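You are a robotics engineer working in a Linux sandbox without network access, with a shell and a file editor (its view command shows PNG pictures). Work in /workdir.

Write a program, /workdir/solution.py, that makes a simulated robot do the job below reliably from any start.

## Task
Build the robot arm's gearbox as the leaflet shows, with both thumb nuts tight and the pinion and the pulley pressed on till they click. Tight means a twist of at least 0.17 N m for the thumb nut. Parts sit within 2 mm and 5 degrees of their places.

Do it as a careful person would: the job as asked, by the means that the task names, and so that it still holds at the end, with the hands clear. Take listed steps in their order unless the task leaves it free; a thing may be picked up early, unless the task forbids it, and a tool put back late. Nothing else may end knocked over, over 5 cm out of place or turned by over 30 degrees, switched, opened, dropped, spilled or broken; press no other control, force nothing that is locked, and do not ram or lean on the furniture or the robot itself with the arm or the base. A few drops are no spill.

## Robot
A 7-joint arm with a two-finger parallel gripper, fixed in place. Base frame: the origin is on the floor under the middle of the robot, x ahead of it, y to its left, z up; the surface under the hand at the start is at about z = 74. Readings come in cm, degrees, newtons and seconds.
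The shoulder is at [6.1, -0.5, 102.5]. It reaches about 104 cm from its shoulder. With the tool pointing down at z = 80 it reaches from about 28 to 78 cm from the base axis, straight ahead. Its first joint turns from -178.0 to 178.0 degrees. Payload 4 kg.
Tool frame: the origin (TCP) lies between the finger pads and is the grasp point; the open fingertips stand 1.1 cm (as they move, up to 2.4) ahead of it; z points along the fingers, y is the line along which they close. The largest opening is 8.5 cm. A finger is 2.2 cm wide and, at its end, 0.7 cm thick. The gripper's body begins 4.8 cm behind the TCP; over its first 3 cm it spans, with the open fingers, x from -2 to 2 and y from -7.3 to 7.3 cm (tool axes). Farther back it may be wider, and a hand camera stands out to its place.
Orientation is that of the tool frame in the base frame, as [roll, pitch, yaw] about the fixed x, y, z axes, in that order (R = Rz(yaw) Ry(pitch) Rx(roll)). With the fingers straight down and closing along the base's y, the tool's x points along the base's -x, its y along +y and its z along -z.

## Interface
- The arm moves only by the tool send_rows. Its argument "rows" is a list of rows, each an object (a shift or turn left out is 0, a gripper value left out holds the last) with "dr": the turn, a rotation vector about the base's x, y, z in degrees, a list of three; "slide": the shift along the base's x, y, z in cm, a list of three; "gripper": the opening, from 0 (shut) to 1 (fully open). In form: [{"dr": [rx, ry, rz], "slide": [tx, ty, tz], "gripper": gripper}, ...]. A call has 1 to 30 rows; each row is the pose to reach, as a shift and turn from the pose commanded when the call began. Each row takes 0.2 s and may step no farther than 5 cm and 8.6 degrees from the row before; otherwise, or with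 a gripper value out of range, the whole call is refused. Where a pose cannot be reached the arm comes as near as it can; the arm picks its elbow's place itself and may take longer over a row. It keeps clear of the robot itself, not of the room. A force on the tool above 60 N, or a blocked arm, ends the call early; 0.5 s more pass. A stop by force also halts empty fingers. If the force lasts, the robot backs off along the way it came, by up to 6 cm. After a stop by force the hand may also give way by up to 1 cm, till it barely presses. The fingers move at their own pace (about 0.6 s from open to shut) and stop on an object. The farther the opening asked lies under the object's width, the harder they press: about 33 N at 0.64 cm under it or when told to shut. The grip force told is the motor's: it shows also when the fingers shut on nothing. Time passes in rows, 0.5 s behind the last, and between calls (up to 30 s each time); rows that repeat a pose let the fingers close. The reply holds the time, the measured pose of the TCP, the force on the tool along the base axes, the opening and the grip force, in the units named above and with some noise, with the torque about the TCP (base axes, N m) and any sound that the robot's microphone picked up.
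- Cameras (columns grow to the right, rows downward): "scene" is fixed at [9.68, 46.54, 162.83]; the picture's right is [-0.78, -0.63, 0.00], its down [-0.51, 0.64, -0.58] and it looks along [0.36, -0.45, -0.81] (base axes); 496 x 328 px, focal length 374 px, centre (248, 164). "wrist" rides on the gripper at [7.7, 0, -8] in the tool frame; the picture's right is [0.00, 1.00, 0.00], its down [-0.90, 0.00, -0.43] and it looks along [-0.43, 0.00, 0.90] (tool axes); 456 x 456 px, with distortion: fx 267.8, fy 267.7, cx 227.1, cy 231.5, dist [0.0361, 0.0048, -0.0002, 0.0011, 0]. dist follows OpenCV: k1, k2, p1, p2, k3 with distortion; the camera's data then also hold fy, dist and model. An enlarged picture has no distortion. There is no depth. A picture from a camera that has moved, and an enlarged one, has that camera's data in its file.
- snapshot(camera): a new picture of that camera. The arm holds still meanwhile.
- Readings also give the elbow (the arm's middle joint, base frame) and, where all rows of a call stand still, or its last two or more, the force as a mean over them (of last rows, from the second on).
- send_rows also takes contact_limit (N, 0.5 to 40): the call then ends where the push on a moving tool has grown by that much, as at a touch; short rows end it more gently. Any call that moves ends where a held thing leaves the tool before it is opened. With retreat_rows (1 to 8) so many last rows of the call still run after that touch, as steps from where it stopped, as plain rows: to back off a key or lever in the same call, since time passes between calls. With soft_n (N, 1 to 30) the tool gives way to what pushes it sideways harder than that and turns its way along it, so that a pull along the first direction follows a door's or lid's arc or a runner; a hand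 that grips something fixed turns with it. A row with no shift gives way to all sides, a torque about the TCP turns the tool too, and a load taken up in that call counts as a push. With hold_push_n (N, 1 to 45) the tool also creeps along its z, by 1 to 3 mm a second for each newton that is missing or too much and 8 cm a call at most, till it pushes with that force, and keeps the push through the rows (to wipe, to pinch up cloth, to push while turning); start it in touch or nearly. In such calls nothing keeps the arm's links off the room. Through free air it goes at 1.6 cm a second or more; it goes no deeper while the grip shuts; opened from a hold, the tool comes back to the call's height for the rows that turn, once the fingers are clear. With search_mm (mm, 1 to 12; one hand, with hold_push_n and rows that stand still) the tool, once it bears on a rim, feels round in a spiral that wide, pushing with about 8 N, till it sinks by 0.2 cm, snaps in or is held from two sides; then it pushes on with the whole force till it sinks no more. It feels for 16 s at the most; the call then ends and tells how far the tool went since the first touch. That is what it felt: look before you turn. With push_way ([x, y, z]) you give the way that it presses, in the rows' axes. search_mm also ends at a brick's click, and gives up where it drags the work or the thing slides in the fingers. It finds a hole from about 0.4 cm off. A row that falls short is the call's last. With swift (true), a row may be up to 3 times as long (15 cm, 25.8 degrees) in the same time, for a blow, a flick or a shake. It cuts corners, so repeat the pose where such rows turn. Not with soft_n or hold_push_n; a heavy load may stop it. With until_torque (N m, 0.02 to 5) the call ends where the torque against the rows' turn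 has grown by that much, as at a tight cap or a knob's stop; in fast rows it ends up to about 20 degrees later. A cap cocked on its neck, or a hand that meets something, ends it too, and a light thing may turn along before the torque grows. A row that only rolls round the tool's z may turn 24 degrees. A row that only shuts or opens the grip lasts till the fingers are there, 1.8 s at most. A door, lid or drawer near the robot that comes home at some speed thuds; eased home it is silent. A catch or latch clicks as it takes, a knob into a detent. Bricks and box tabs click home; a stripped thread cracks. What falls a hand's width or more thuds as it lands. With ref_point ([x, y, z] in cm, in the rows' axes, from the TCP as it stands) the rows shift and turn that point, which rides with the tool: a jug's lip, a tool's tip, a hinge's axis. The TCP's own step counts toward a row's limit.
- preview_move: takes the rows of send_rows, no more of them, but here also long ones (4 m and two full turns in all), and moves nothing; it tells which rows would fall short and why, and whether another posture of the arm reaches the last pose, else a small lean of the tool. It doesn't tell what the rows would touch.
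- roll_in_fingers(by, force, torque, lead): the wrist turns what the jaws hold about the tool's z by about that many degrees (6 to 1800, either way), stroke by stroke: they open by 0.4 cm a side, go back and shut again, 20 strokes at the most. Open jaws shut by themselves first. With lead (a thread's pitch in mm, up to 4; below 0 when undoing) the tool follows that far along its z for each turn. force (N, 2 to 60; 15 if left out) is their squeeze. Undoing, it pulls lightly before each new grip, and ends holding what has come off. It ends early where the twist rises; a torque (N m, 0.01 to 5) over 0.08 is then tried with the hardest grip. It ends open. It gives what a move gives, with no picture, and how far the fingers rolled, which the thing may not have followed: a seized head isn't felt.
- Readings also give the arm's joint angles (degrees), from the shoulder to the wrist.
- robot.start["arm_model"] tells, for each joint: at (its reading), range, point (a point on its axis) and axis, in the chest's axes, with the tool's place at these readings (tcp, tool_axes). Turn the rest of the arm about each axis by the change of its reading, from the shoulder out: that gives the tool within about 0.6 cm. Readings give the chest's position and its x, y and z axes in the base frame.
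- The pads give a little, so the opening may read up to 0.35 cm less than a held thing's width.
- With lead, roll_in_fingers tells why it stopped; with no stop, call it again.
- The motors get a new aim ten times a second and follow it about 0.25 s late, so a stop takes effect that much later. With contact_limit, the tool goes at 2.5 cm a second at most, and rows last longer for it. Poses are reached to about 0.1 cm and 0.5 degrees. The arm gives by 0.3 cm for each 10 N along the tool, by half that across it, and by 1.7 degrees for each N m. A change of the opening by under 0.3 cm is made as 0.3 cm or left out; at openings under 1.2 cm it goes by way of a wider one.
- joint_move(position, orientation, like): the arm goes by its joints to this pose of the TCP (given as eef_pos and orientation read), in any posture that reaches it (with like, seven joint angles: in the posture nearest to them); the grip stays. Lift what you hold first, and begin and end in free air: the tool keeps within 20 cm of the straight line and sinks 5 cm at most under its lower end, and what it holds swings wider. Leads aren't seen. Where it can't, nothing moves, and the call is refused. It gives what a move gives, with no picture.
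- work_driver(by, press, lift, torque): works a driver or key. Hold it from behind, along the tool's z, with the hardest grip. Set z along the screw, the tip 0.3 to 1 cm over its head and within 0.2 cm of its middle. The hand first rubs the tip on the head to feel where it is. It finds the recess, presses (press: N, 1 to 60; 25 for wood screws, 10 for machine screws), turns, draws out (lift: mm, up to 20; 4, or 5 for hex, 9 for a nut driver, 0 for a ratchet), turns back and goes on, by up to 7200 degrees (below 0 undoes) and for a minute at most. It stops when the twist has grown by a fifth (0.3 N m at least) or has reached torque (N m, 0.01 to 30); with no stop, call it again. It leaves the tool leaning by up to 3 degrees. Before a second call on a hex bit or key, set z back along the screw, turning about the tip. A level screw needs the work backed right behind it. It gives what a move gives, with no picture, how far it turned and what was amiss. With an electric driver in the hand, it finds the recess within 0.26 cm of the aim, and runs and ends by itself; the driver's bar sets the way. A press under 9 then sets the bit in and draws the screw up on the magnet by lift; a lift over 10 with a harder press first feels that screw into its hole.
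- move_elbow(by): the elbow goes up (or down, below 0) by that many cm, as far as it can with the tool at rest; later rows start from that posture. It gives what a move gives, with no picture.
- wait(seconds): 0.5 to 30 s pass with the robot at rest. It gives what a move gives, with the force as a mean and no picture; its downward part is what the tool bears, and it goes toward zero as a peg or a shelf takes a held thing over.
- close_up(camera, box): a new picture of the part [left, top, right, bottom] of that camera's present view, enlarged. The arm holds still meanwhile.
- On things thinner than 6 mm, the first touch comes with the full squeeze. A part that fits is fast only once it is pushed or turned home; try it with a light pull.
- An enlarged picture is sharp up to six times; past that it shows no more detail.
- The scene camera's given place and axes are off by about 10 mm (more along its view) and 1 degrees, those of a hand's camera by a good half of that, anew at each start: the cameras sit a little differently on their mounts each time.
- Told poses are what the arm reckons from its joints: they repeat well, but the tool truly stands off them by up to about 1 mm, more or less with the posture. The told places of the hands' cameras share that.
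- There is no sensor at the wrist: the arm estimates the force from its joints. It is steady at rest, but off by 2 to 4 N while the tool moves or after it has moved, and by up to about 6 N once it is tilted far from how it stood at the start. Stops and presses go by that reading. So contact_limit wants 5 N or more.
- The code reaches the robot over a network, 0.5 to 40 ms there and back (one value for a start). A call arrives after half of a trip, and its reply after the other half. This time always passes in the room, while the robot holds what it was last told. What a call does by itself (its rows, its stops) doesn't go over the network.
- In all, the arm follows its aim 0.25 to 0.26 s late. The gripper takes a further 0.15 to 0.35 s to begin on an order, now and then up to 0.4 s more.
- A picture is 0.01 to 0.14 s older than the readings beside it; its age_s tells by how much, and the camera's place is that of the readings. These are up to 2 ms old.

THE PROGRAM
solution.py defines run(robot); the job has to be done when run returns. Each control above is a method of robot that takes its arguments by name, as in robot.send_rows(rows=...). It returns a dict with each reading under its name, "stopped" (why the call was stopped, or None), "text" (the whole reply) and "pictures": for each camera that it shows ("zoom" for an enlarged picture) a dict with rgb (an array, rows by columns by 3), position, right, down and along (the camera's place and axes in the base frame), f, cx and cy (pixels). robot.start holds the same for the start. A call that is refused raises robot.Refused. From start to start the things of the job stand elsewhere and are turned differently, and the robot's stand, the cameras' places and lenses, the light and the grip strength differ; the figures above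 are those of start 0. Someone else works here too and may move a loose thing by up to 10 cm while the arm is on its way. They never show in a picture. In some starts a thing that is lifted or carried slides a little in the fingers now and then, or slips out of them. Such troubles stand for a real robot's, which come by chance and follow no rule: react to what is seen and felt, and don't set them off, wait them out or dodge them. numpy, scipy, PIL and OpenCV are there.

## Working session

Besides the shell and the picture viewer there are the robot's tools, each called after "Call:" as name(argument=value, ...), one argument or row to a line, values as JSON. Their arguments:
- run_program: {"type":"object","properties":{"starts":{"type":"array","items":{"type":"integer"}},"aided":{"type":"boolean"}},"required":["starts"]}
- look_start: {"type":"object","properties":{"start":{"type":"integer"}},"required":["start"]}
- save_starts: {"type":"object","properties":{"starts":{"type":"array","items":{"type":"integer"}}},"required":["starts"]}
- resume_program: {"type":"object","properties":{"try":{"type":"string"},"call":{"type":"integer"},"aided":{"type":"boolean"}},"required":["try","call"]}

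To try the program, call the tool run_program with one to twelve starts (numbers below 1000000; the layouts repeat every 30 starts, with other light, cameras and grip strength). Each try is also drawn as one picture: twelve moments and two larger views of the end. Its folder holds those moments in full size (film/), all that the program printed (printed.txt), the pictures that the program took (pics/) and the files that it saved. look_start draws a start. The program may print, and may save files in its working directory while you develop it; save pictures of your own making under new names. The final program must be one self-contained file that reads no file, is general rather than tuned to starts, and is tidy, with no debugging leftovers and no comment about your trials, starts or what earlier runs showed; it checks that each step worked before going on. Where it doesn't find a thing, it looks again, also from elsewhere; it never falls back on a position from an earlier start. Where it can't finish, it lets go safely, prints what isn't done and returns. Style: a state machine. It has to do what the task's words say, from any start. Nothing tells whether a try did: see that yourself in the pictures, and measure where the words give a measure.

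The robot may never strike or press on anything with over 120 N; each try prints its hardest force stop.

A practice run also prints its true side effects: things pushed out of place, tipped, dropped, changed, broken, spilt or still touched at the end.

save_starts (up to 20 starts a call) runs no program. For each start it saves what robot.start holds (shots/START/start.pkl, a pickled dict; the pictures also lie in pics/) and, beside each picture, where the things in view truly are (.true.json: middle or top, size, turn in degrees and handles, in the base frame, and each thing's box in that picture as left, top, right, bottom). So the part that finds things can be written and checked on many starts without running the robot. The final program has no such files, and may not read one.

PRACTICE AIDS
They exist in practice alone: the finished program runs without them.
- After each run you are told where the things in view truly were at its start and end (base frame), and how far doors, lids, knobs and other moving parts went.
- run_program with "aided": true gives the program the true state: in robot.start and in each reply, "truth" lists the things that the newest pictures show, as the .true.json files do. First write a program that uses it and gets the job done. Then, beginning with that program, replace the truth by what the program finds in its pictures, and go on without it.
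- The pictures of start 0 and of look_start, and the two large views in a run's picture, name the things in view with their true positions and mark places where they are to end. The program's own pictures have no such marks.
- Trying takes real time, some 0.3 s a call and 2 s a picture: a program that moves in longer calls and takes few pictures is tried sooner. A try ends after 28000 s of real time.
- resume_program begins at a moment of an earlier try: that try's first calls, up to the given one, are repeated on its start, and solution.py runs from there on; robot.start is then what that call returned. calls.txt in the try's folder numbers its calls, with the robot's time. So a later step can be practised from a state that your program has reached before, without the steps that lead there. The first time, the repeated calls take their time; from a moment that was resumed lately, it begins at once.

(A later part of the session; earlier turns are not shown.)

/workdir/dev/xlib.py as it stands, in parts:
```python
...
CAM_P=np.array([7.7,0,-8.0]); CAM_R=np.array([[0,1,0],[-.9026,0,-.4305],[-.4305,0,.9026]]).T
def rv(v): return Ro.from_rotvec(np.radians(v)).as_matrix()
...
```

Call:
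run_program(
  starts=[0],
  aided=true,
)

```text
start 0: the program ran to its end; ended at 102 s after 107 calls; force stops 0; side effects: none; picture: runs/005_start0/film.png
truly, at the start (base frame, cm): gearbox frame middle [52.5, 3.0, 80.0], turned -90.0 degrees; steel axle middle [58.2, -18.2, 77.3], turned -86.0 degrees; steel axle middle [58.5, -22.6, 77.3], turned -86.0 degrees; steel axle middle [58.8, -27.0, 77.3], turned -86.0 degrees; double gear middle [41.6, 31.2, 75.1], turned -6.0 degrees; double gear middle [47.5, 20.3, 75.1], turned -110.0 degrees; output gear middle [51.6, 34.3, 76.0], turned 19.0 degrees; short spacer middle [67.8, -25.0, 74.6], turned -79.0 degrees; short spacer middle [47.9, -19.4, 74.6], turned 36.0 degrees; long spacer middle [40.4, -4.3, 75.2], turned 29.0 degrees; pillar middle [71.6, -16.4, 75.8], turned 15.0 degrees; pillar middle [52.8, -15.6, 75.8], turned 137.0 degrees; gearbox bridge middle [68.3, -0.6, 74.5], turned -84.0 degrees; ball bearing middle [50.9, 42.2, 74.5], turned 138.0 degrees; motor pinion middle [69.8, 29.9, 74.7], turned 38.0 degrees; thumb nut middle [56.2, 22.4, 74.7], turned -113.0 degrees
truly, at the end (base frame, cm): gearbox frame middle [52.5, 3.0, 80.0], turned -90.0 degrees; steel axle middle [58.2, -18.2, 77.3], turned -86.0 degrees; double gear middle [41.6, 31.2, 75.1], turned -6.0 degrees; double gear middle [47.5, 20.3, 75.1], turned -110.0 degrees; output gear middle [51.6, 34.3, 76.0], turned 19.0 degrees; short spacer middle [47.9, -19.4, 74.6], turned 36.0 degrees; long spacer middle [40.4, -4.3, 75.2], turned 29.0 degrees; pillar middle [71.6, -16.4, 75.8], turned 15.0 degrees; pillar middle [52.8, -15.6, 75.8], turned 137.0 degrees; gearbox bridge middle [68.3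, -0.6, 74.5], turned -84.0 degrees; ball bearing middle [50.9, 42.2, 74.5], turned 138.0 degrees; motor pinion middle [69.8, 29.9, 74.7], turned 38.0 degrees; thumb nut middle [56.2, 22.4, 74.7], turned -113.0 degrees; belt pulley middle [71.5, 21.7, 74.7], turned 120.0 degrees; motor shaft middle [52.5, 8.6, 80.9], turned to 0.0 degrees (shut 0.0, open 360.0); axle rack middle [58.5, -22.6, 74.9], turned -86.0 degrees
truly, parts that move: motor shaft turns from 0 (shut) to 360 (open) degrees: 0 at the start, 0 to 0 on the way, 0 at the end
  0.047]), array([-0.1,  0.1, -0.1])) [-11.8  29.  -23.6  89.   12.5  64.7 -14.7] [0.3, 0.4, 0.7]
    (array([ 0.042,  0.02 , -0.073]), array([-0.1,  0.1, -0.1])) [25.78, -4.68, 139.32]
-45 (array([-0.06 , -0.01 ,  0.001]), array([ 0.   , -0.283,  0.1  ])) [ -8.   28.6 -11.8  78.5   5.9  73.2 -49. ] [-0.7, -0.1, -0.6]
    (array([-0.05 , -0.01 ,  0.011]), array([ 0.001, -0.283,  0.3  ])) [25.79, -3.29, 139.51]
-90 (array([0.06 , 0.048, 0.007]), array([ 0.001,  0.3  , -0.5  ])) [  1.   26.5  -3.   90.2   1.5  63.5 -94.8] [0.0, -0.6, 0.5]
    (array([ 0.   , -0.002,  0.047]), array([-0. ,  0.3,  0. ])) [24.69, -0.3, 140.18]
-135 (array([-0.045, -0.015, -0.01 ]), array([-0.341, -0.342,  0.429])) [  18.1   38.8   11.    63.6    2.4   89.9 -143.6] [-0.7, -1.3, 0.8]
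    (array([ 0.035,  0.025, -0.07 ]), array([ 0.139, -0.002, -0.026])) [31.6, 7.59, 135.0]
-150 (array([-0.027, -0.037,  0.016]), array([ 0.131, -0.04 , -0.166])) [ -10.3   11.2    1.6  121.8  -24.6   34.3 -119.5] [0.0, -0.5, 0.5]
    (array([ 0.033, -0.017,  0.046]), array([ 0.081,  0.047, -0.166])) [13.99, -1.99, 143.69]
dict_keys(['stopped', 'text', 'taken', 'truth', 'pictures'])
gear (array([-0.078, -0.12 , -0.01 ]), array([ 0.173,  0.1  , -0.1  ])) [  36.2   38.6   17.4   80.1  -12.3   63.2 -167. ]
nut (array([0.032, 0.08 , 0.09 ]), array([ 0.05 , -0.087, -0.1  ])) [  33.    50.9   20.    56.1  -16.    75.3 -165.9]
out (array([-0.118,  0.08 , -0.13 ]), array([-0.186,  0.123, -0.1  ])) [  46.8   57.2   28.3   52.3  -24.3   75.6 -174. ]
bear (array([-0.058, -0.04 ,  0.   ]), array([-0.05 ,  0.087,  0.2  ])) [  58.4   79.1   94.7   36.2  -87.3  101.6 -171.3]
pinion (array([-8.928,  1.13 ,  6.91 ]), array([ 0.05 , -0.087,  0.2  ])) [  33.1   72.9   83.8    6.2  -82.   106.3 -176.5]
pulley (array([-5.098,  0.01 ,  6.8  ]), array([-0.073, -0.273, -0.1  ])) [  23.4   73.    80.1    2.8  -79.1  106.2 -170.6]
bridge (array([-0.018,  0.02 ,  0.1  ]), array([ 0.087,  0.05 , -0.2  ])) [  10.3   71.1   75.7   24.9  -69.3  101.4 -136. ]
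pillar (array([-2.388,  0.55 ,  0.8  ]), array([ 0.026, -0.446, -0.101])) [  -7.1   72.6   77.8    4.6  -76.6  105.9 -138.4]
axle (array([-0.008,  0.07 , -0.03 ]), array([ 0.113, -0.396, -0.   ])) [   8.5   65.2   82.4   57.6  -65.5   97.  -101.1]
short (array([-0.018, -0.02 ,  0.01 ]), array([ 0.597, -0.232,  0.202])) [ 21.3  65.8  84.7  91.5 -66.3  85.  -81.8]
long (array([-0.008, -0.14 ,  0.   ]), array([ 0.037,  0.137, -0.1  ])) [ 47.9  62.3  99.6 107.6 -60.7  90.1 -88. ]
```

```bash
cd /workdir; head -30 runs/005_start0/printed.txt | cut -c1-200; ls runs/005_start0; cat > dev/mont.py <<'EOF'
import sys,pickle,cv2,numpy as np
def mont(ims,cols,size=456,labels=None):
    out=[]
    for i,im in enumerate(ims):
        im=cv2.resize(im,(size,int(size*im.shape[0]/im.shape[1])),interpolation=cv2.INTER_AREA if size<im.shape[1] else cv2.INTER_CUBIC)
        c=np.zeros((size,size,3),np.uint8); c[:im.shape[0]]=im[:size]
        if labels: cv2.putText(c,str(labels[i]),(4,16),0,0.5,(0,0,0),3); cv2.putText(c,str(labels[i]),(4,16),0,0.5,(255,255,0),1)
        out.append(c)
    while len(out)%cols: out.append(np.zeros_like(out[0]))
    return np.vstack([np.hstack(out[i:i+cols]) for i in range(0,len(out),cols)])
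def save(name,im): cv2.imwrite('/workdir/pics/'+name+'.png',im[:,:,::-1])
EOF
python3 -c "
import sys; sys.path.insert(0,'dev')
from mont import *
L=pickle.load(open('runs/005_start0/log.pkl','rb'))
P=[(i,t,list(r['pictures'].values())[-1]) for i,(t,r) in enumerate(L) if r.get('pictures')]
a=[x for x in P if x[1]=='frame']; save('a',mont([x[2]['rgb'][::-1,::-1] for x in a],3,456,[x[0] for x in a]))
a=[x for x in P if x[1] not in('frame','cal','calz','')]; save('b',mont([x[2]['rgb'][::-1,::-1] for x in a],6,330,[x[0] for x in a]))
"
```

```text
clock: 12.3
eef_pos: [52.51, 2.02, 97.65]
orientation: [-179.8, 0.1, 90.2]
force: [-1.1, 0.6, 0.5]
moment: [-0.26, 0.0, -0.16]
width: 8.51
finger_force: 0.0
joint angles: [-26.8, 32.6, -47.6, 86.7, 24.8, 71.9, 66.1]
elbow: [25.51, -10.71, 138.2]
chest position: [0.0, 0.01, 102.47]
chest axes: [[1.0, 0.0, 0.0], [0.0, 1.0, 0.0], [0.0, 0.0, 1.0]]
(array([ 0.01 , -0.009,  0.036]), array([-0.1,  0.2,  0.2]))
90 (array([-0.01 , -0.029,  0.046]), array([ 0.199, -0.201, -0.3  ])) [-27.3  32.3 -47.7  87.2  24.5  71.2  65.8] [-1.3, 0.1, 0.9]
    (array([ 0.02 , -0.009, -0.064]), array([-0.1,  0.1,  0.2])) [25.61, -10.71, 138.21]
45 (array([-0.06 ,  0.03 , -0.093]), array([-0.071,  0.071, -0.3  ])) [-18.7  31.4 -35.8  89.2  19.5  65.9  23.5] [-0.5, 0.3, 0.7]
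    (array([0.11 , 0.01 , 0.057]), array([0. , 0. , 0.3])) [26.32, -7.59, 138.58]
0 (array([-0.058,  0.01 ,  0.047]), array([-0.1,  0.1, -0.1])) [-11.8  29.  -23.6  89.   12.5  64.7 -14.7] [0.3, 0.4, 0.7]
    (array([ 0.042,  0.02 , -0.073]), array([-0.1,  0.1, -0.1])) [25.78, -4.68, 139.32]
-45 (array([-0.06 , -0.01 ,  0.001]), array([ 0.   , -0.283,  0.1  ])) [ -8.   28.6 -11.8  78.5   5.9  73.2 -49. ] [-0.7, -0.1, -0.6]
    (array([-0.05 , -0.01 ,  0.011]), array([ 0.001, -0.283,  0.3  ])) [25.79, -3.29, 139.51]
-90 (array([0.06 , 0.048, 0.007]), array([ 0.001,  0.3  , -0.5  ])) [  1.   26.5  -3.   90.2   1.5  63.5 -94.8] [0.0, -0.6, 0.5]
    (array([ 0.   , -0.002,  0.047]), array([-0. ,  0.3,  0. ])) [24.69, -0.3, 140.18]
-135 (array([-0.045, -0.015, -0.01 ]), array([-0.341, -0.342,  0.429])) [  18.1   38.8   11.    63.6    2.4   89.9 -143.6] [-0.7, -1.3, 0.8]
    (array([ 0.035,  0.025, -0.07 ]), array([ 0.139, -0.002, -0.026])) [31.6, 7.59, 135.0]
-150 (array([-0.027, -0.037,  0.016]), array([ 0.131, -0.04 , -0.166])) [ -10.3   11.2    1.6  121.8  -24.6   34.3 -119.5] [0.0, -0.5, 0.5]
    (array([ 0.033, -0.017,  0.046]), array([ 0.081,  0.047, -0.166])) [13.99, -1.99, 143.69]
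dict_keys(['stopped', 'text', 'taken', 'truth', 'pictures'])
gear (array([-0.078, -0.12 , -0.01 ]), array([ 0.173,  0.1  , -0.1  ])) [  36.2   38.6   17.4   80.1  -12.3   63.2 -167. ]
nut (array([0.032, 0.08 , 0.09 ]), array([ 0.05 , -0.087, -0.1  ])) [  33.    50.9   20.    56.1  -16.    75.3 -165.9]
out (array([-0.118,  0.08 , -0.13 ]), array([-0.186,  0.123, -0.1  ])) [  46.8   57.2   28.3   52.3  -24.3   75.6 -174. ]
calls.txt
film
film.png
log.pkl
pics
printed.txt
solution.py
```

View /workdir/pics/a.png

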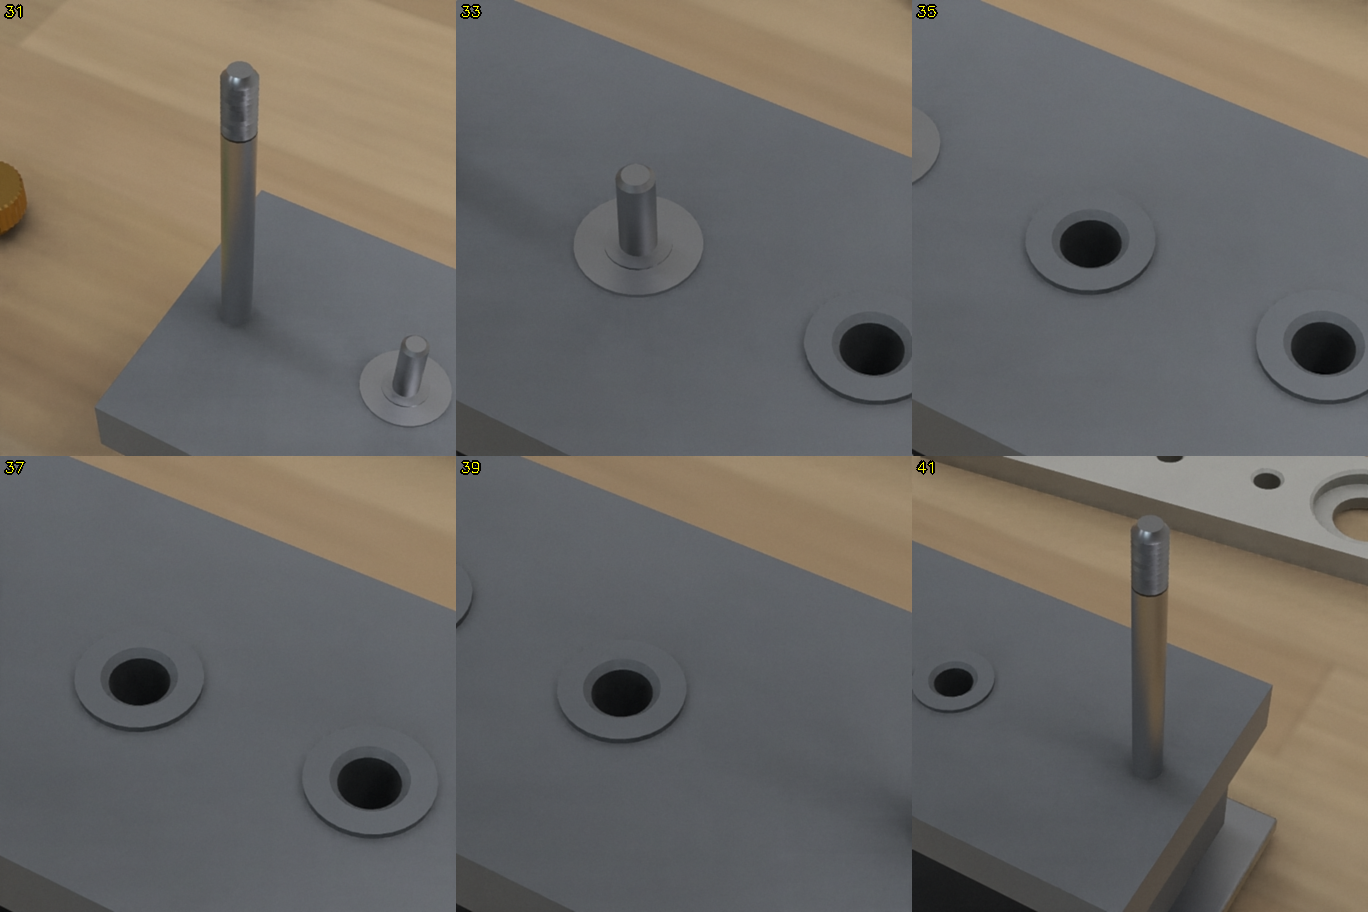

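View /workdir/pics/b.png

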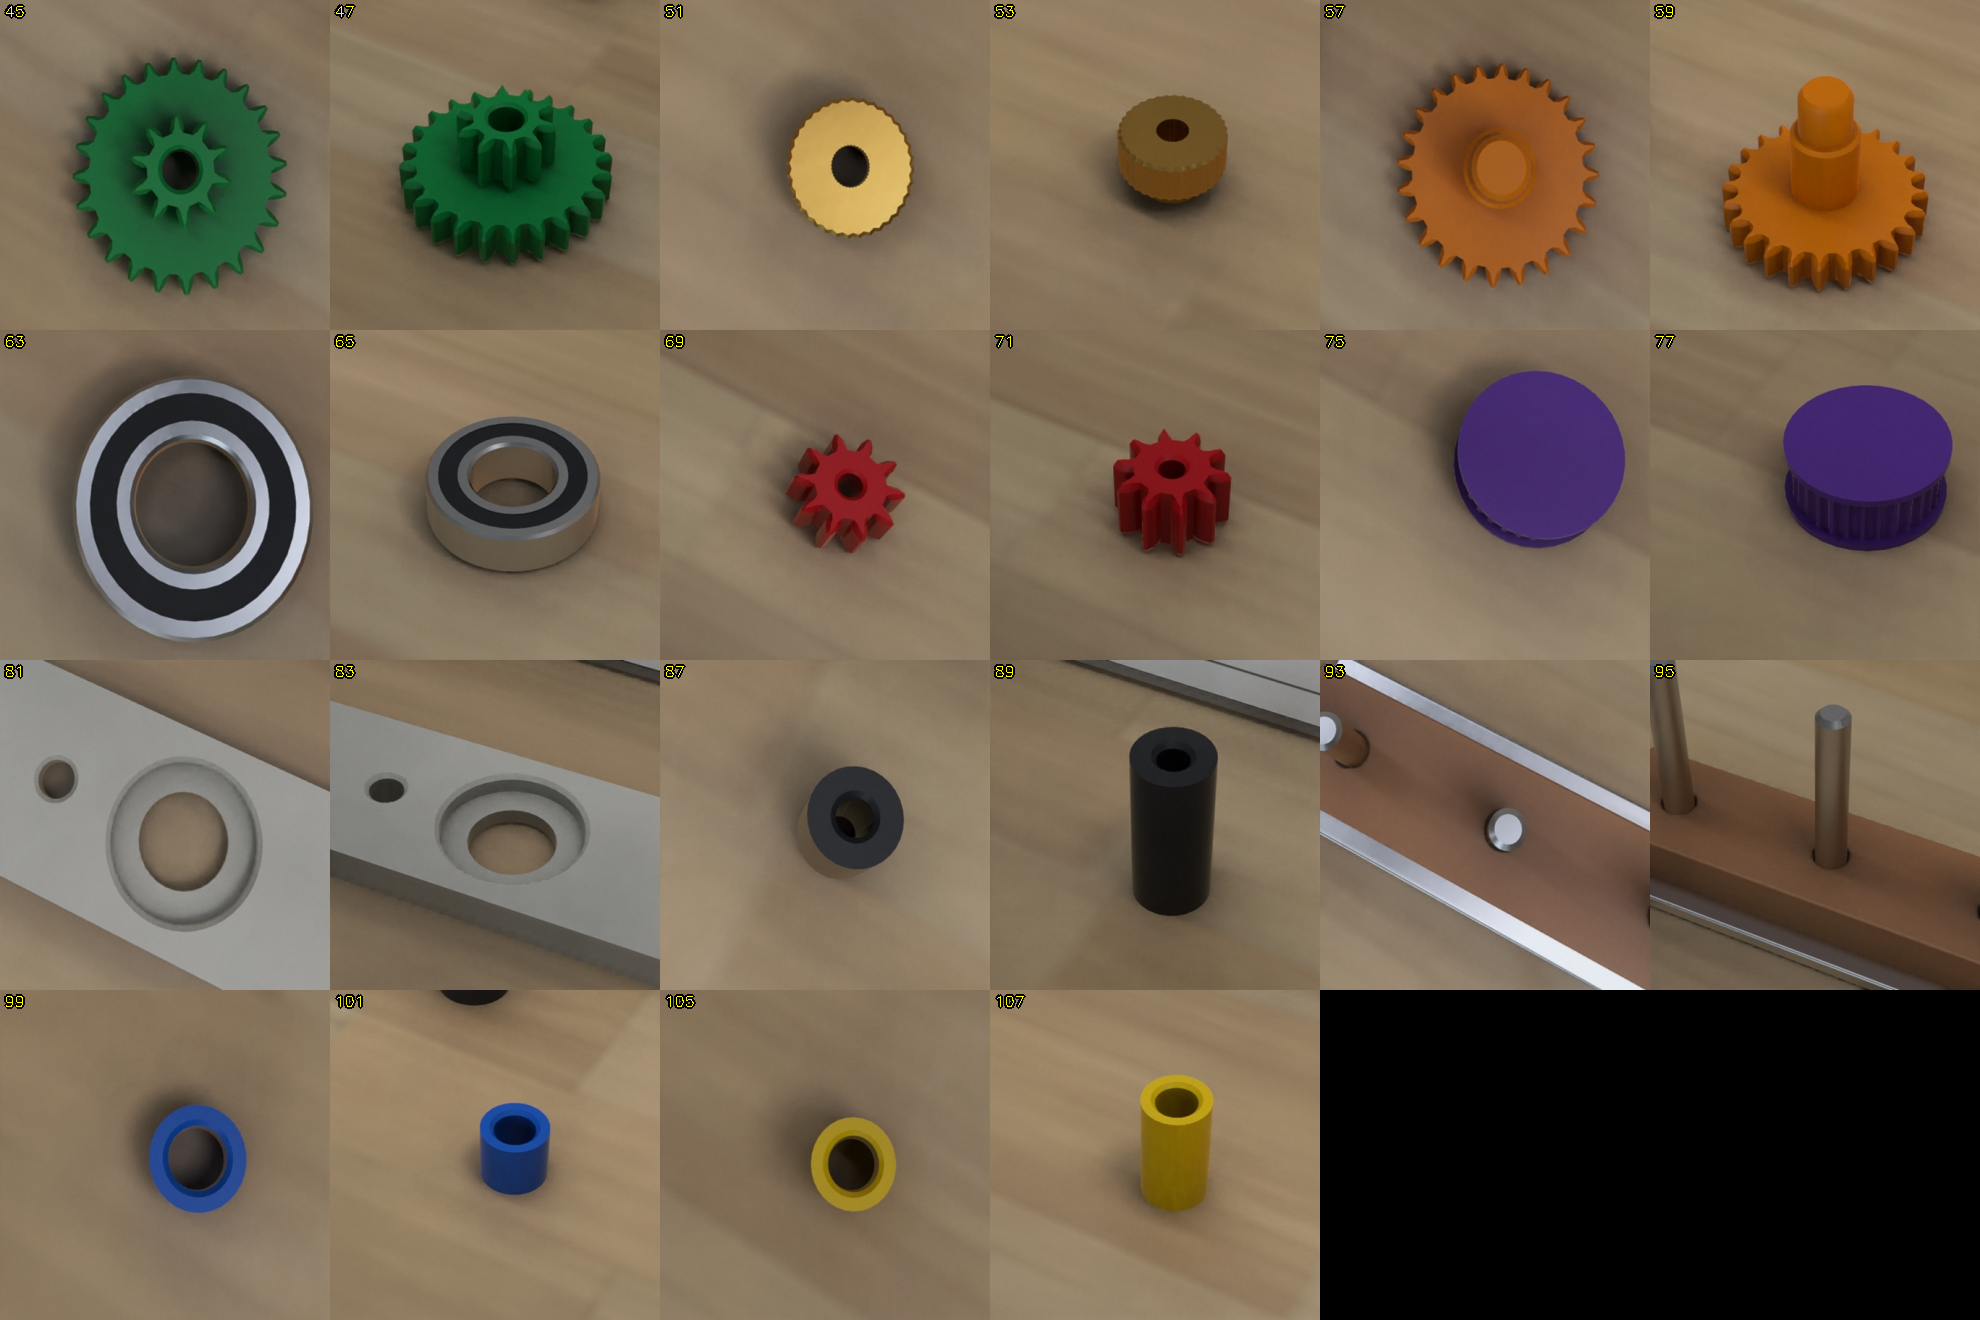

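```bash
cd /workdir; cat > dev/c1.py <<'EOF'
import sys; sys.path.insert(0,'dev')
from mont import *
from xlib import *
from scipy.optimize import least_squares
L=pickle.load(open('runs/005_start0/log.pkl','rb'))
V={}
last=None
for i,(t,r) in enumerate(L):
    if 'eef_pos' in r: last=r
    if r.get('pictures'):
        w=r['pictures'].get('zoom') or r['pictures']['wrist']
        R=Ro.from_euler('xyz',last['orientation'],degrees=True).as_matrix(); p=np.array(last['eef_pos'])
        Rc=np.array([w['right'],w['down'],w['along']]).T
        V[i]=(t,w)
        if i<50: print(i,t,R.T@(w['position']-p),np.degrees(Ro.from_matrix(R.T@Rc@CAM_R.T).as_rotvec()),w['f'],w['age_s'])
a=[i for i in V if V[i][0]=='calz']
save('a',mont([V[i][1]['rgb'] for i in a],4,330,a))
EOF
python3 dev/c1.py
```

```text
0  [ 7.646  0.017 -8.033] [ 0.052 -0.038  0.103] 267.8 0.03
4 cal [ 7.706  0.063 -8.024] [-0.003 -0.015  0.08 ] 267.8 0.037
5 calz [ 7.716  0.073 -8.024] [-0.008 -0.015  0.073] 970.2 0.053
8 cal [ 7.714  0.033 -7.99 ] [-0.052  0.005  0.064] 267.8 0.037
9 calz [ 7.714  0.033 -7.98 ] [-0.048  0.     0.065] 913.5 0.021
12 cal [ 7.726  0.01  -8.013] [-0.021  0.038  0.065] 267.8 0.022
13 calz [ 7.726  0.01  -8.013] [-0.024  0.038  0.062] 907.6 0.038
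16 cal [ 7.707 -0.016 -8.023] [0.009 0.105 0.072] 267.8 0.033
17 calz [ 7.707 -0.016 -8.023] [0.009 0.105 0.07 ] 1141.3 0.049
20 cal [ 7.72  -0.028 -8.   ] [0.075 0.069 0.039] 267.8 0.027
21 calz [ 7.72  -0.028 -8.   ] [0.077 0.069 0.04 ] 911.4 0.033
24 cal [ 7.67  -0.028 -8.038] [0.03  0.027 0.076] 267.8 0.034
25 calz [ 7.67  -0.028 -8.038] [0.031 0.027 0.074] 1044.1 0.041
28 cal [ 7.651 -0.038 -8.01 ] [-0.001 -0.035  0.011] 267.8 0.032
29 calz [ 7.651 -0.038 -8.01 ] [-0.002 -0.031  0.012] 952.1 0.048
31 frame [ 7.633  0.004 -8.011] [-0.005 -0.035  0.014] 1066.6 0.041
33 frame [ 7.673 -0.061 -7.997] [0.009 0.034 0.105] 1607.8 0.03
35 frame [ 7.67  -0.034 -8.008] [ 0.063 -0.017  0.059] 1607.8 0.052
37 frame [ 7.7   -0.035 -8.008] [ 0.056 -0.011  0.064] 1607.8 0.032
39 frame [ 7.678 -0.022 -8.012] [0.085 0.034 0.104] 1607.8 0.021
41 frame [ 7.634 -0.034 -8.012] [0.077 0.047 0.119] 1075.6 0.034
45 gear [ 7.646 -0.028 -7.96 ] [-0.023 -0.062  0.065] 1190.9 0.033
47 gear [ 7.628 -0.031 -8.018] [ 0.06   0.052 -0.005] 1353.8 0.048
```

View /workdir/pics/a.png

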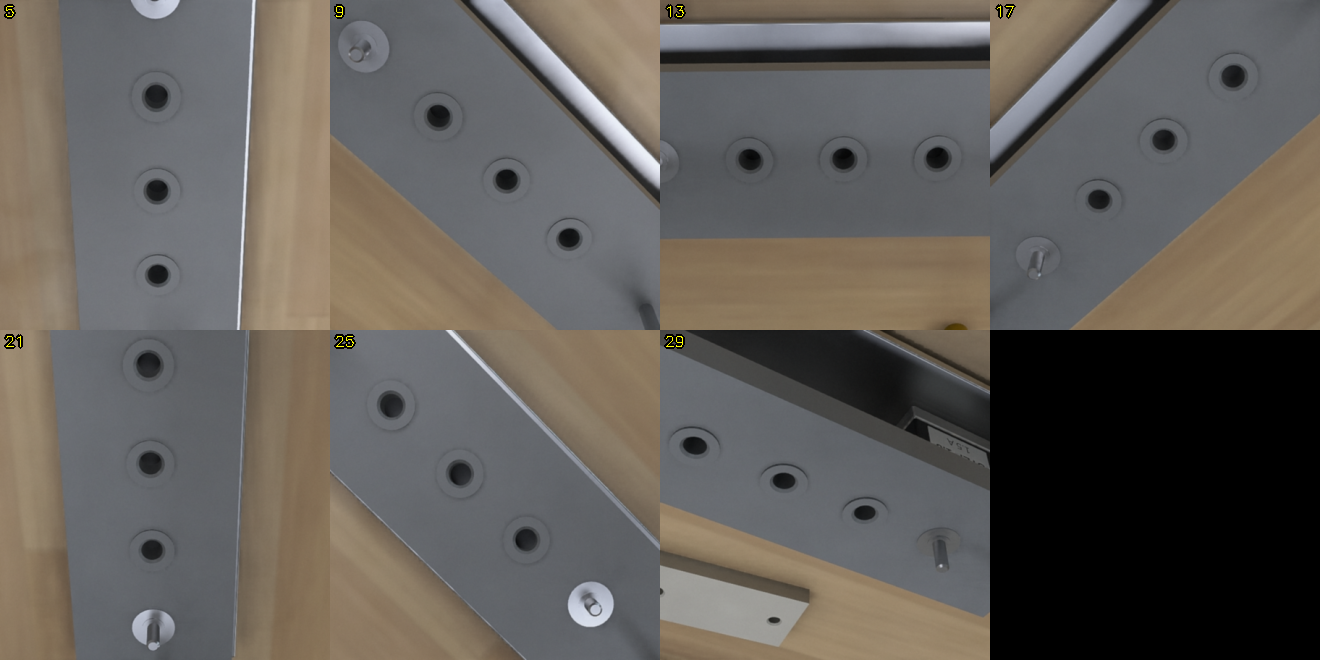

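```bash
cd /workdir; cat > dev/c2.py <<'EOF'
import sys; sys.path.insert(0,'dev')
from mont import *
from xlib import *
from scipy.optimize import least_squares
L=pickle.load(open('runs/005_start0/log.pkl','rb'))
V={};last=None
for i,(t,r) in enumerate(L):
    if 'eef_pos' in r: last=r
    if r.get('pictures'):
        w=dict(r['pictures'].get('zoom') or r['pictures']['wrist'])
        R=Ro.from_euler('xyz',last['orientation'],degrees=True).as_matrix(); p=np.array(last['eef_pos'])
        w['R']=Ro.from_matrix(np.array([w['right'],w['down'],w['along']]).T).as_matrix(); w['R2']=R@CAM_R; w['p2']=p+R@CAM_P
        V[i]=(t,w)
def proj(w,d,P,alt=False):
    R,p=(w['R2'],w['p2']) if alt else (w['R'],w['position'])
    c=(np.atleast_2d(P)-(p+R@d[:3]))@(R@rv(d[3:6]))
    return c[:,:2]/c[:,2:]*w['f']+[w['cx'],w['cy']]
H=np.array([[52.5,5.2,80.4],[52.5,1.8,80.4],[52.5,-1.6,80.4]])
obs=[]
for i,(t,w) in V.items():
    if t in('calz','frame'):
        g=cv2.GaussianBlur(w['rgb'].mean(2).astype(np.float32),(0,0),0.7)
        bg=cv2.medianBlur(g.astype(np.uint8),101)
        n,lab,st,ce=cv2.connectedComponentsWithStats((g<0.6*bg).astype(np.uint8))
        uv=proj(w,np.zeros(6),H)
        for k in range(1,n):
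            if st[k,4]<300 or st[k,0]==0 or st[k,0]+st[k,2]==456: continue
            c=max(cv2.findContours((lab==k).astype(np.uint8),0,1)[0],key=len)
            e=cv2.fitEllipse(c)
            if abs(st[k,4]/(np.pi*(e[1][0]+1)*(e[1][1]+1)/4)-1)>0.04: continue
            dd=np.linalg.norm(uv-e[0],axis=1)/w['f']*24
            if dd.min()<1.5: obs.append((i,dd.argmin(),np.array(e[0])))
print(len(obs))
for alt in(False,True):
  for off in (0,):
    def res(x):
        P=x[6:].reshape(3,3)
        return np.concatenate([(proj(V[i][1],x,P[k],alt)[0]-u-off)/V[i][1]['f']*24 for i,k,u in obs])
    s=least_squares(res,np.r_[np.zeros(6),H.ravel()])
    print(alt,s.x[:6],'\n',s.x[6:].reshape(3,3),np.sqrt(np.mean(s.fun**2)))
    print(np.c_[[o[0] for o in obs],s.fun.reshape(-1,2)].T)
    if not alt: pickle.dump((V,s.x),open('dev/V0.pkl','wb'))
EOF
python3 dev/c2.py
```

```text
28
False [ 0.537 -0.031  0.111 -0.132 -0.233  0.034] 
 [[52.656  5.282 80.293]
 [52.667  1.874 80.291]
 [52.678 -1.532 80.278]] 0.01533974814193005
[[ 5.     5.     5.     9.     9.     9.    13.    13.    13.    17.    17.    17.    21.    21.    21.    25.    25.    25.    29.    29.    29.    33.    35.    35.    37.    37.    39.    41.   ]
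 [-0.029 -0.024 -0.028  0.013  0.013  0.016  0.001  0.007  0.     0.001 -0.003 -0.005 -0.015 -0.018 -0.02   0.001 -0.003 -0.001  0.047  0.034  0.027 -0.006  0.016  0.011 -0.012 -0.018 -0.016  0.007]
 [ 0.025  0.016  0.013 -0.003  0.002  0.002 -0.014 -0.017 -0.019 -0.001  0.005  0.004  0.008  0.007  0.009 -0.011 -0.012 -0.004 -0.028 -0.013 -0.007 -0.    -0.006  0.001  0.003  0.017  0.005  0.017]]
True [ 0.474 -0.151  0.203 -0.304 -0.117  0.166] 
 [[52.601  5.302 80.199]
 [52.611  1.892 80.198]
 [52.62  -1.51  80.191]] 0.01615490804319572
[[ 5.     5.     5.     9.     9.     9.    13.    13.    13.    17.    17.    17.    21.    21.    21.    25.    25.    25.    29.    29.    29.    33.    35.    35.    37.    37.    39.    41.   ]
 [-0.016 -0.014 -0.02   0.012  0.012  0.009  0.001  0.01  -0.001 -0.006 -0.009 -0.013 -0.016 -0.019 -0.021 -0.01  -0.009 -0.002  0.056  0.046  0.043 -0.027  0.015  0.016 -0.009 -0.014 -0.011 -0.006]
 [-0.001 -0.002 -0.004  0.01   0.012  0.006  0.01   0.007  0.006 -0.006 -0.006 -0.007 -0.013 -0.017 -0.015 -0.001  0.001  0.012 -0.002  0.002  0.001 -0.016  0.011  0.011 -0.012 -0.007 -0.01   0.03 ]]
```

```bash
cd /workdir; cat > dev/g1.py <<'EOF'
import sys; sys.path.insert(0,'dev')
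from mont import *
from xlib import *
from scipy.optimize import least_squares
from scipy.ndimage import map_coordinates
V,X0=pickle.load(open('dev/V0.pkl','rb'))
class W:
    def __init__(s,w,d=X0):
        s.w=w; s.R=w['R']@rv(d[3:6]); s.p=w['position']+w['R']@d[:3]; s.f=w['f']; s.c=np.array([w['cx'],w['cy']]); s.rgb=w['rgb']
        s.im=cv2.GaussianBlur(np.sqrt(s.rgb.astype(np.float32)),(0,0),0.7)
    def proj(s,P):
        c=(np.atleast_2d(P)-s.p)@s.R; return c[:,:2]/c[:,2:]*s.f+s.c
    def ray(s,uv):
        d=np.r_[(np.array(uv)-s.c)/s.f,1]; d=s.R@d; return d/np.linalg.norm(d)
    def plane(s,uv,z):
        d=s.ray(uv); return s.p+d*(z-s.p[2])/d[2]
    def side(s,C,half=2.0,zr=(0,4),ppc=120,top=False):
        # picture warped on the vertical plane through C that faces the camera
        a=s.p-C; a[2]=0; a/=np.linalg.norm(a); t=np.array([-a[1],a[0],0])
        u=np.arange(-half,half,1/ppc); z=np.arange(zr[1],zr[0],-1/ppc)
        P=C+u[None,:,None]*t+z[:,None,None]*np.array([0,0,1.0])
        uv=s.proj(P.reshape(-1,3)).reshape(len(z),len(u),2).astype(np.float32)
        return cv2.remap(s.rgb,uv[...,0],uv[...,1],cv2.INTER_CUBIC)
def ring(C,r,n=72,a0=0,a1=360):
    a=np.radians(np.linspace(a0,a1,n,endpoint=False)); return np.c_[C[0]+r*np.cos(a),C[1]+r*np.sin(a),np.full(n,C[2])],np.c_[-np.sin(a),np.cos(a),0*a]
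def edges(v,P,T,w):
    uv=v.proj(P); t=v.proj(P+1e-3*T)-uv; t/=np.linalg.norm(t,axis=1)[:,None]; n=np.c_[t[:,1],-t[:,0]]
    s=np.arange(-w-1,w+1.01,0.5); q=uv[:,None]+s[None,:,None]*n[:,None]
    pr=sum(cv2.remap(v.im,(q[...,0]+k*t[:,0:1]).astype(np.float32),(q[...,1]+k*t[:,1:2]).astype(np.float32),cv2.INTER_LINEAR) for k in(-1.5,0,1.5))/3
    g=np.linalg.norm(pr[:,2:]-pr[:,:-2],axis=2); s=s[1:-1]
    k=np.clip(g.argmax(1),1,len(s)-2); i=np.arange(len(k)); a,b,c=g[i,k-1],g[i,k],g[i,k+1]
    o=s[k]+np.clip(0.25*(a-c)/np.minimum(a-2*b+c,-1e-6),-.5,.5)
    ok=(uv>3).all(1)&(uv<452).all(1)&(abs(o)<w)
    return uv+o[:,None]*n,n,np.minimum(b,0.5)*ok
def fit(views,model,x0,ws=(12,8,5,3,3),name=None):
    x=np.array(x0,float)
    for w in ws:
        E=[edges(v,*model(x,v),w) for v in views]
        def res(y): return np.concatenate([((v.proj(model(y,v)[0])-e[0])*e[1]).sum(1)*np.sqrt(e[2]*2) for v,e in zip(views,E)]+[0.3*(y-x0)])
        s=least_squares(res,x,loss='soft_l1',f_scale=0.5); x=s.x
    ims=[]
    for v in views:
        im=np.clip(255*(v.rgb/255.)**0.7,0,255).astype(np.uint8).copy()
        for u in v.proj(model(x,v)[0]): cv2.circle(im,(int(round(u[0])),int(round(u[1]))),0,(255,0,255),-1)
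        ims.append(im)
    print(name,x,'med',np.median(abs(s.fun)).round(2))
    return x,ims
def cat(*a): return np.vstack([b[0] for b in a]),np.vstack([b[1] for b in a])
def near(v,C,r,span=80,far=False,n=30):
    a=np.degrees(np.arctan2(*(v.p-C)[1::-1]))+180*far; return ring(C,r,n,a-span,a+span)
def sil(v,C,r,z0,z1,n=14):
    a=v.p-C; d=np.hypot(a[0],a[1]); b=np.arctan2(a[1],a[0]); h=np.arccos(min(r/d,1))
    P=np.array([[C[0]+r*np.cos(b+k*h),C[1]+r*np.sin(b+k*h),z] for k in(-1,1) for z in np.linspace(z0,z1,n)])
    return P,np.tile([0,0,1.],(len(P),1))
def tri(*obs):
    A=np.zeros((3,3));b=np.zeros(3)
    for v,uv in obs:
        d=v.ray(uv); M=np.eye(3)-np.outer(d,d); A+=M; b+=M@v.p
    return np.linalg.solve(A,b)
Wd={i:W(w) for i,(t,w) in V.items()}
if __name__=='__main__':
    out=[]
    B=lambda i,x,y:(Wd[i],(455-((x%330)+.5)*456/330+.5,455-((y%330)+.5)*456/330+.5))
    def tube(name,i,j,a,b,r,rc,h,rb):
        C=tri(B(i,*a),B(j,*b))
        def m(x,v):
            top=np.r_[x[:3]]; bot=np.r_[x[:2],x[2]-x[5]]
            e=[ring(top,x[3]),ring(top,x[4],48)]
            if v is Wd[j]: e+=[near(v,bot,x[3],70),near(v,top-[0,0,x[7]],x[6],50,True,16)]
            else: e+=[ring(top-[0,0,x[7]],x[6],48)]
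            return cat(*e)
        x,im=fit([Wd[i],Wd[j]],m,np.r_[C,r,rc,h,rb,0.09],ws=(5,4,3,3),name=name); out.extend(im)
    tube('short',99,101,(197,1158),(515,1128),0.67,0.5,1.2,0.42)
    tube('long',105,107,(853,1164),(1177,1100),0.67,0.5,2.4,0.42)
    tube('pillar',87,89,(855,818),(1173,757),0.82,0.44,3.7,0.33)
    C=tri(B(63,193,507),B(65,513,475))
    x,im=fit([Wd[63],Wd[65]],lambda x,v:cat(*[ring(x[:3],r) for r in x[3:7]],near(v,x[:3]-[0,0,x[7]],x[8],70) if v is Wd[65] else ring(x[:3]-[0,0,.07],x[8])),np.r_[C,1.5,1.12,0.92,1.68,1.0,1.75],ws=(5,4,3,3),name='bearing'); out+=im
    C=tri(B(75,1541,455),B(77,1868,443))
    x,im=fit([Wd[75],Wd[77]],lambda x,v:cat(ring(x[:3],x[3]),near(v,x[:3]-[0,0,x[4]],x[3],70)),np.r_[C,1.7,1.4],ws=(8,5,3,3),name='pulley'); out+=im
    C=tri(B(51,850,166),B(53,1172,130))
    x,im=fit([Wd[51],Wd[53]],lambda x,v:cat(ring(x[:3],x[3]),ring(x[:3],x[4]),*([near(v,x[:3]-[0,0,x[5]],x[3],70)] if v is Wd[53] else [])),np.r_[C,1.1,.33,.9],ws=(8,5,3,3),name='nut'); out+=im
    C=tri(B(57,1501,167),B(59,1826,96))
    def m(x,v):
        e=[ring(x[:3],x[3],48)]
        if v is Wd[59]: e+=[sil(v,x[:3],x[4],x[2]-.3,x[2]-1.0),sil(v,x[:3],x[5],x[2]-1.5,x[2]-2.8),near(v,x[:3]-[0,0,x[6]],x[5]-.06),near(v,x[:3]-[0,0,x[7]],x[5])]
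        return cat(*e)
    x,im=fit([Wd[57],Wd[59]],m,np.r_[C,.56,.68,.84,1.3,3.0],ws=(8,5,3,3),name='out'); out+=im
    C=tri(B(93,1508,829),B(95,1833,714))
    def m(x,v):
        e=[ring(x[:3],x[3],48)]
        if v is Wd[95]: e+=[sil(v,x[:3],x[4],x[2]-.3,x[2]-3.5),near(v,x[:3]-[0,0,x[5]],x[6]),near(v,x[:3]-[0,0,x[7]],x[4])]
        return cat(*e)
    x,im=fit([Wd[93],Wd[95]],m,np.r_[C,.28,.4,4.4,.44,.12],ws=(8,5,3,3),name='axle'); out+=im
    save('a',mont(out,4,456))
EOF
python3 dev/g1.py
```

```text
short [ 48.062 -19.35   75.241   0.703   0.506   1.199   0.421   0.084] med 0.37
long [40.45  -4.309 76.484  0.701  0.503  2.386  0.382  0.042] med 0.45
pillar [ 71.742 -16.339  77.769   0.849   0.434   3.683   0.335   0.109] med 0.41
bearing [50.925 42.297 75.058  1.491  1.107  0.915  1.692  1.017  1.698] med 0.23
pulley [71.574 21.817 75.453  1.704  1.383] med 0.39
nut [56.362 22.467 75.485  1.029  0.322  0.904] med 0.59
out [51.662 34.475 78.156  0.521  0.638  0.809  1.344  3.068] med 0.46
axle [ 58.622 -22.557  80.288   0.288   0.398   4.458   0.465   0.127] med 0.36
```

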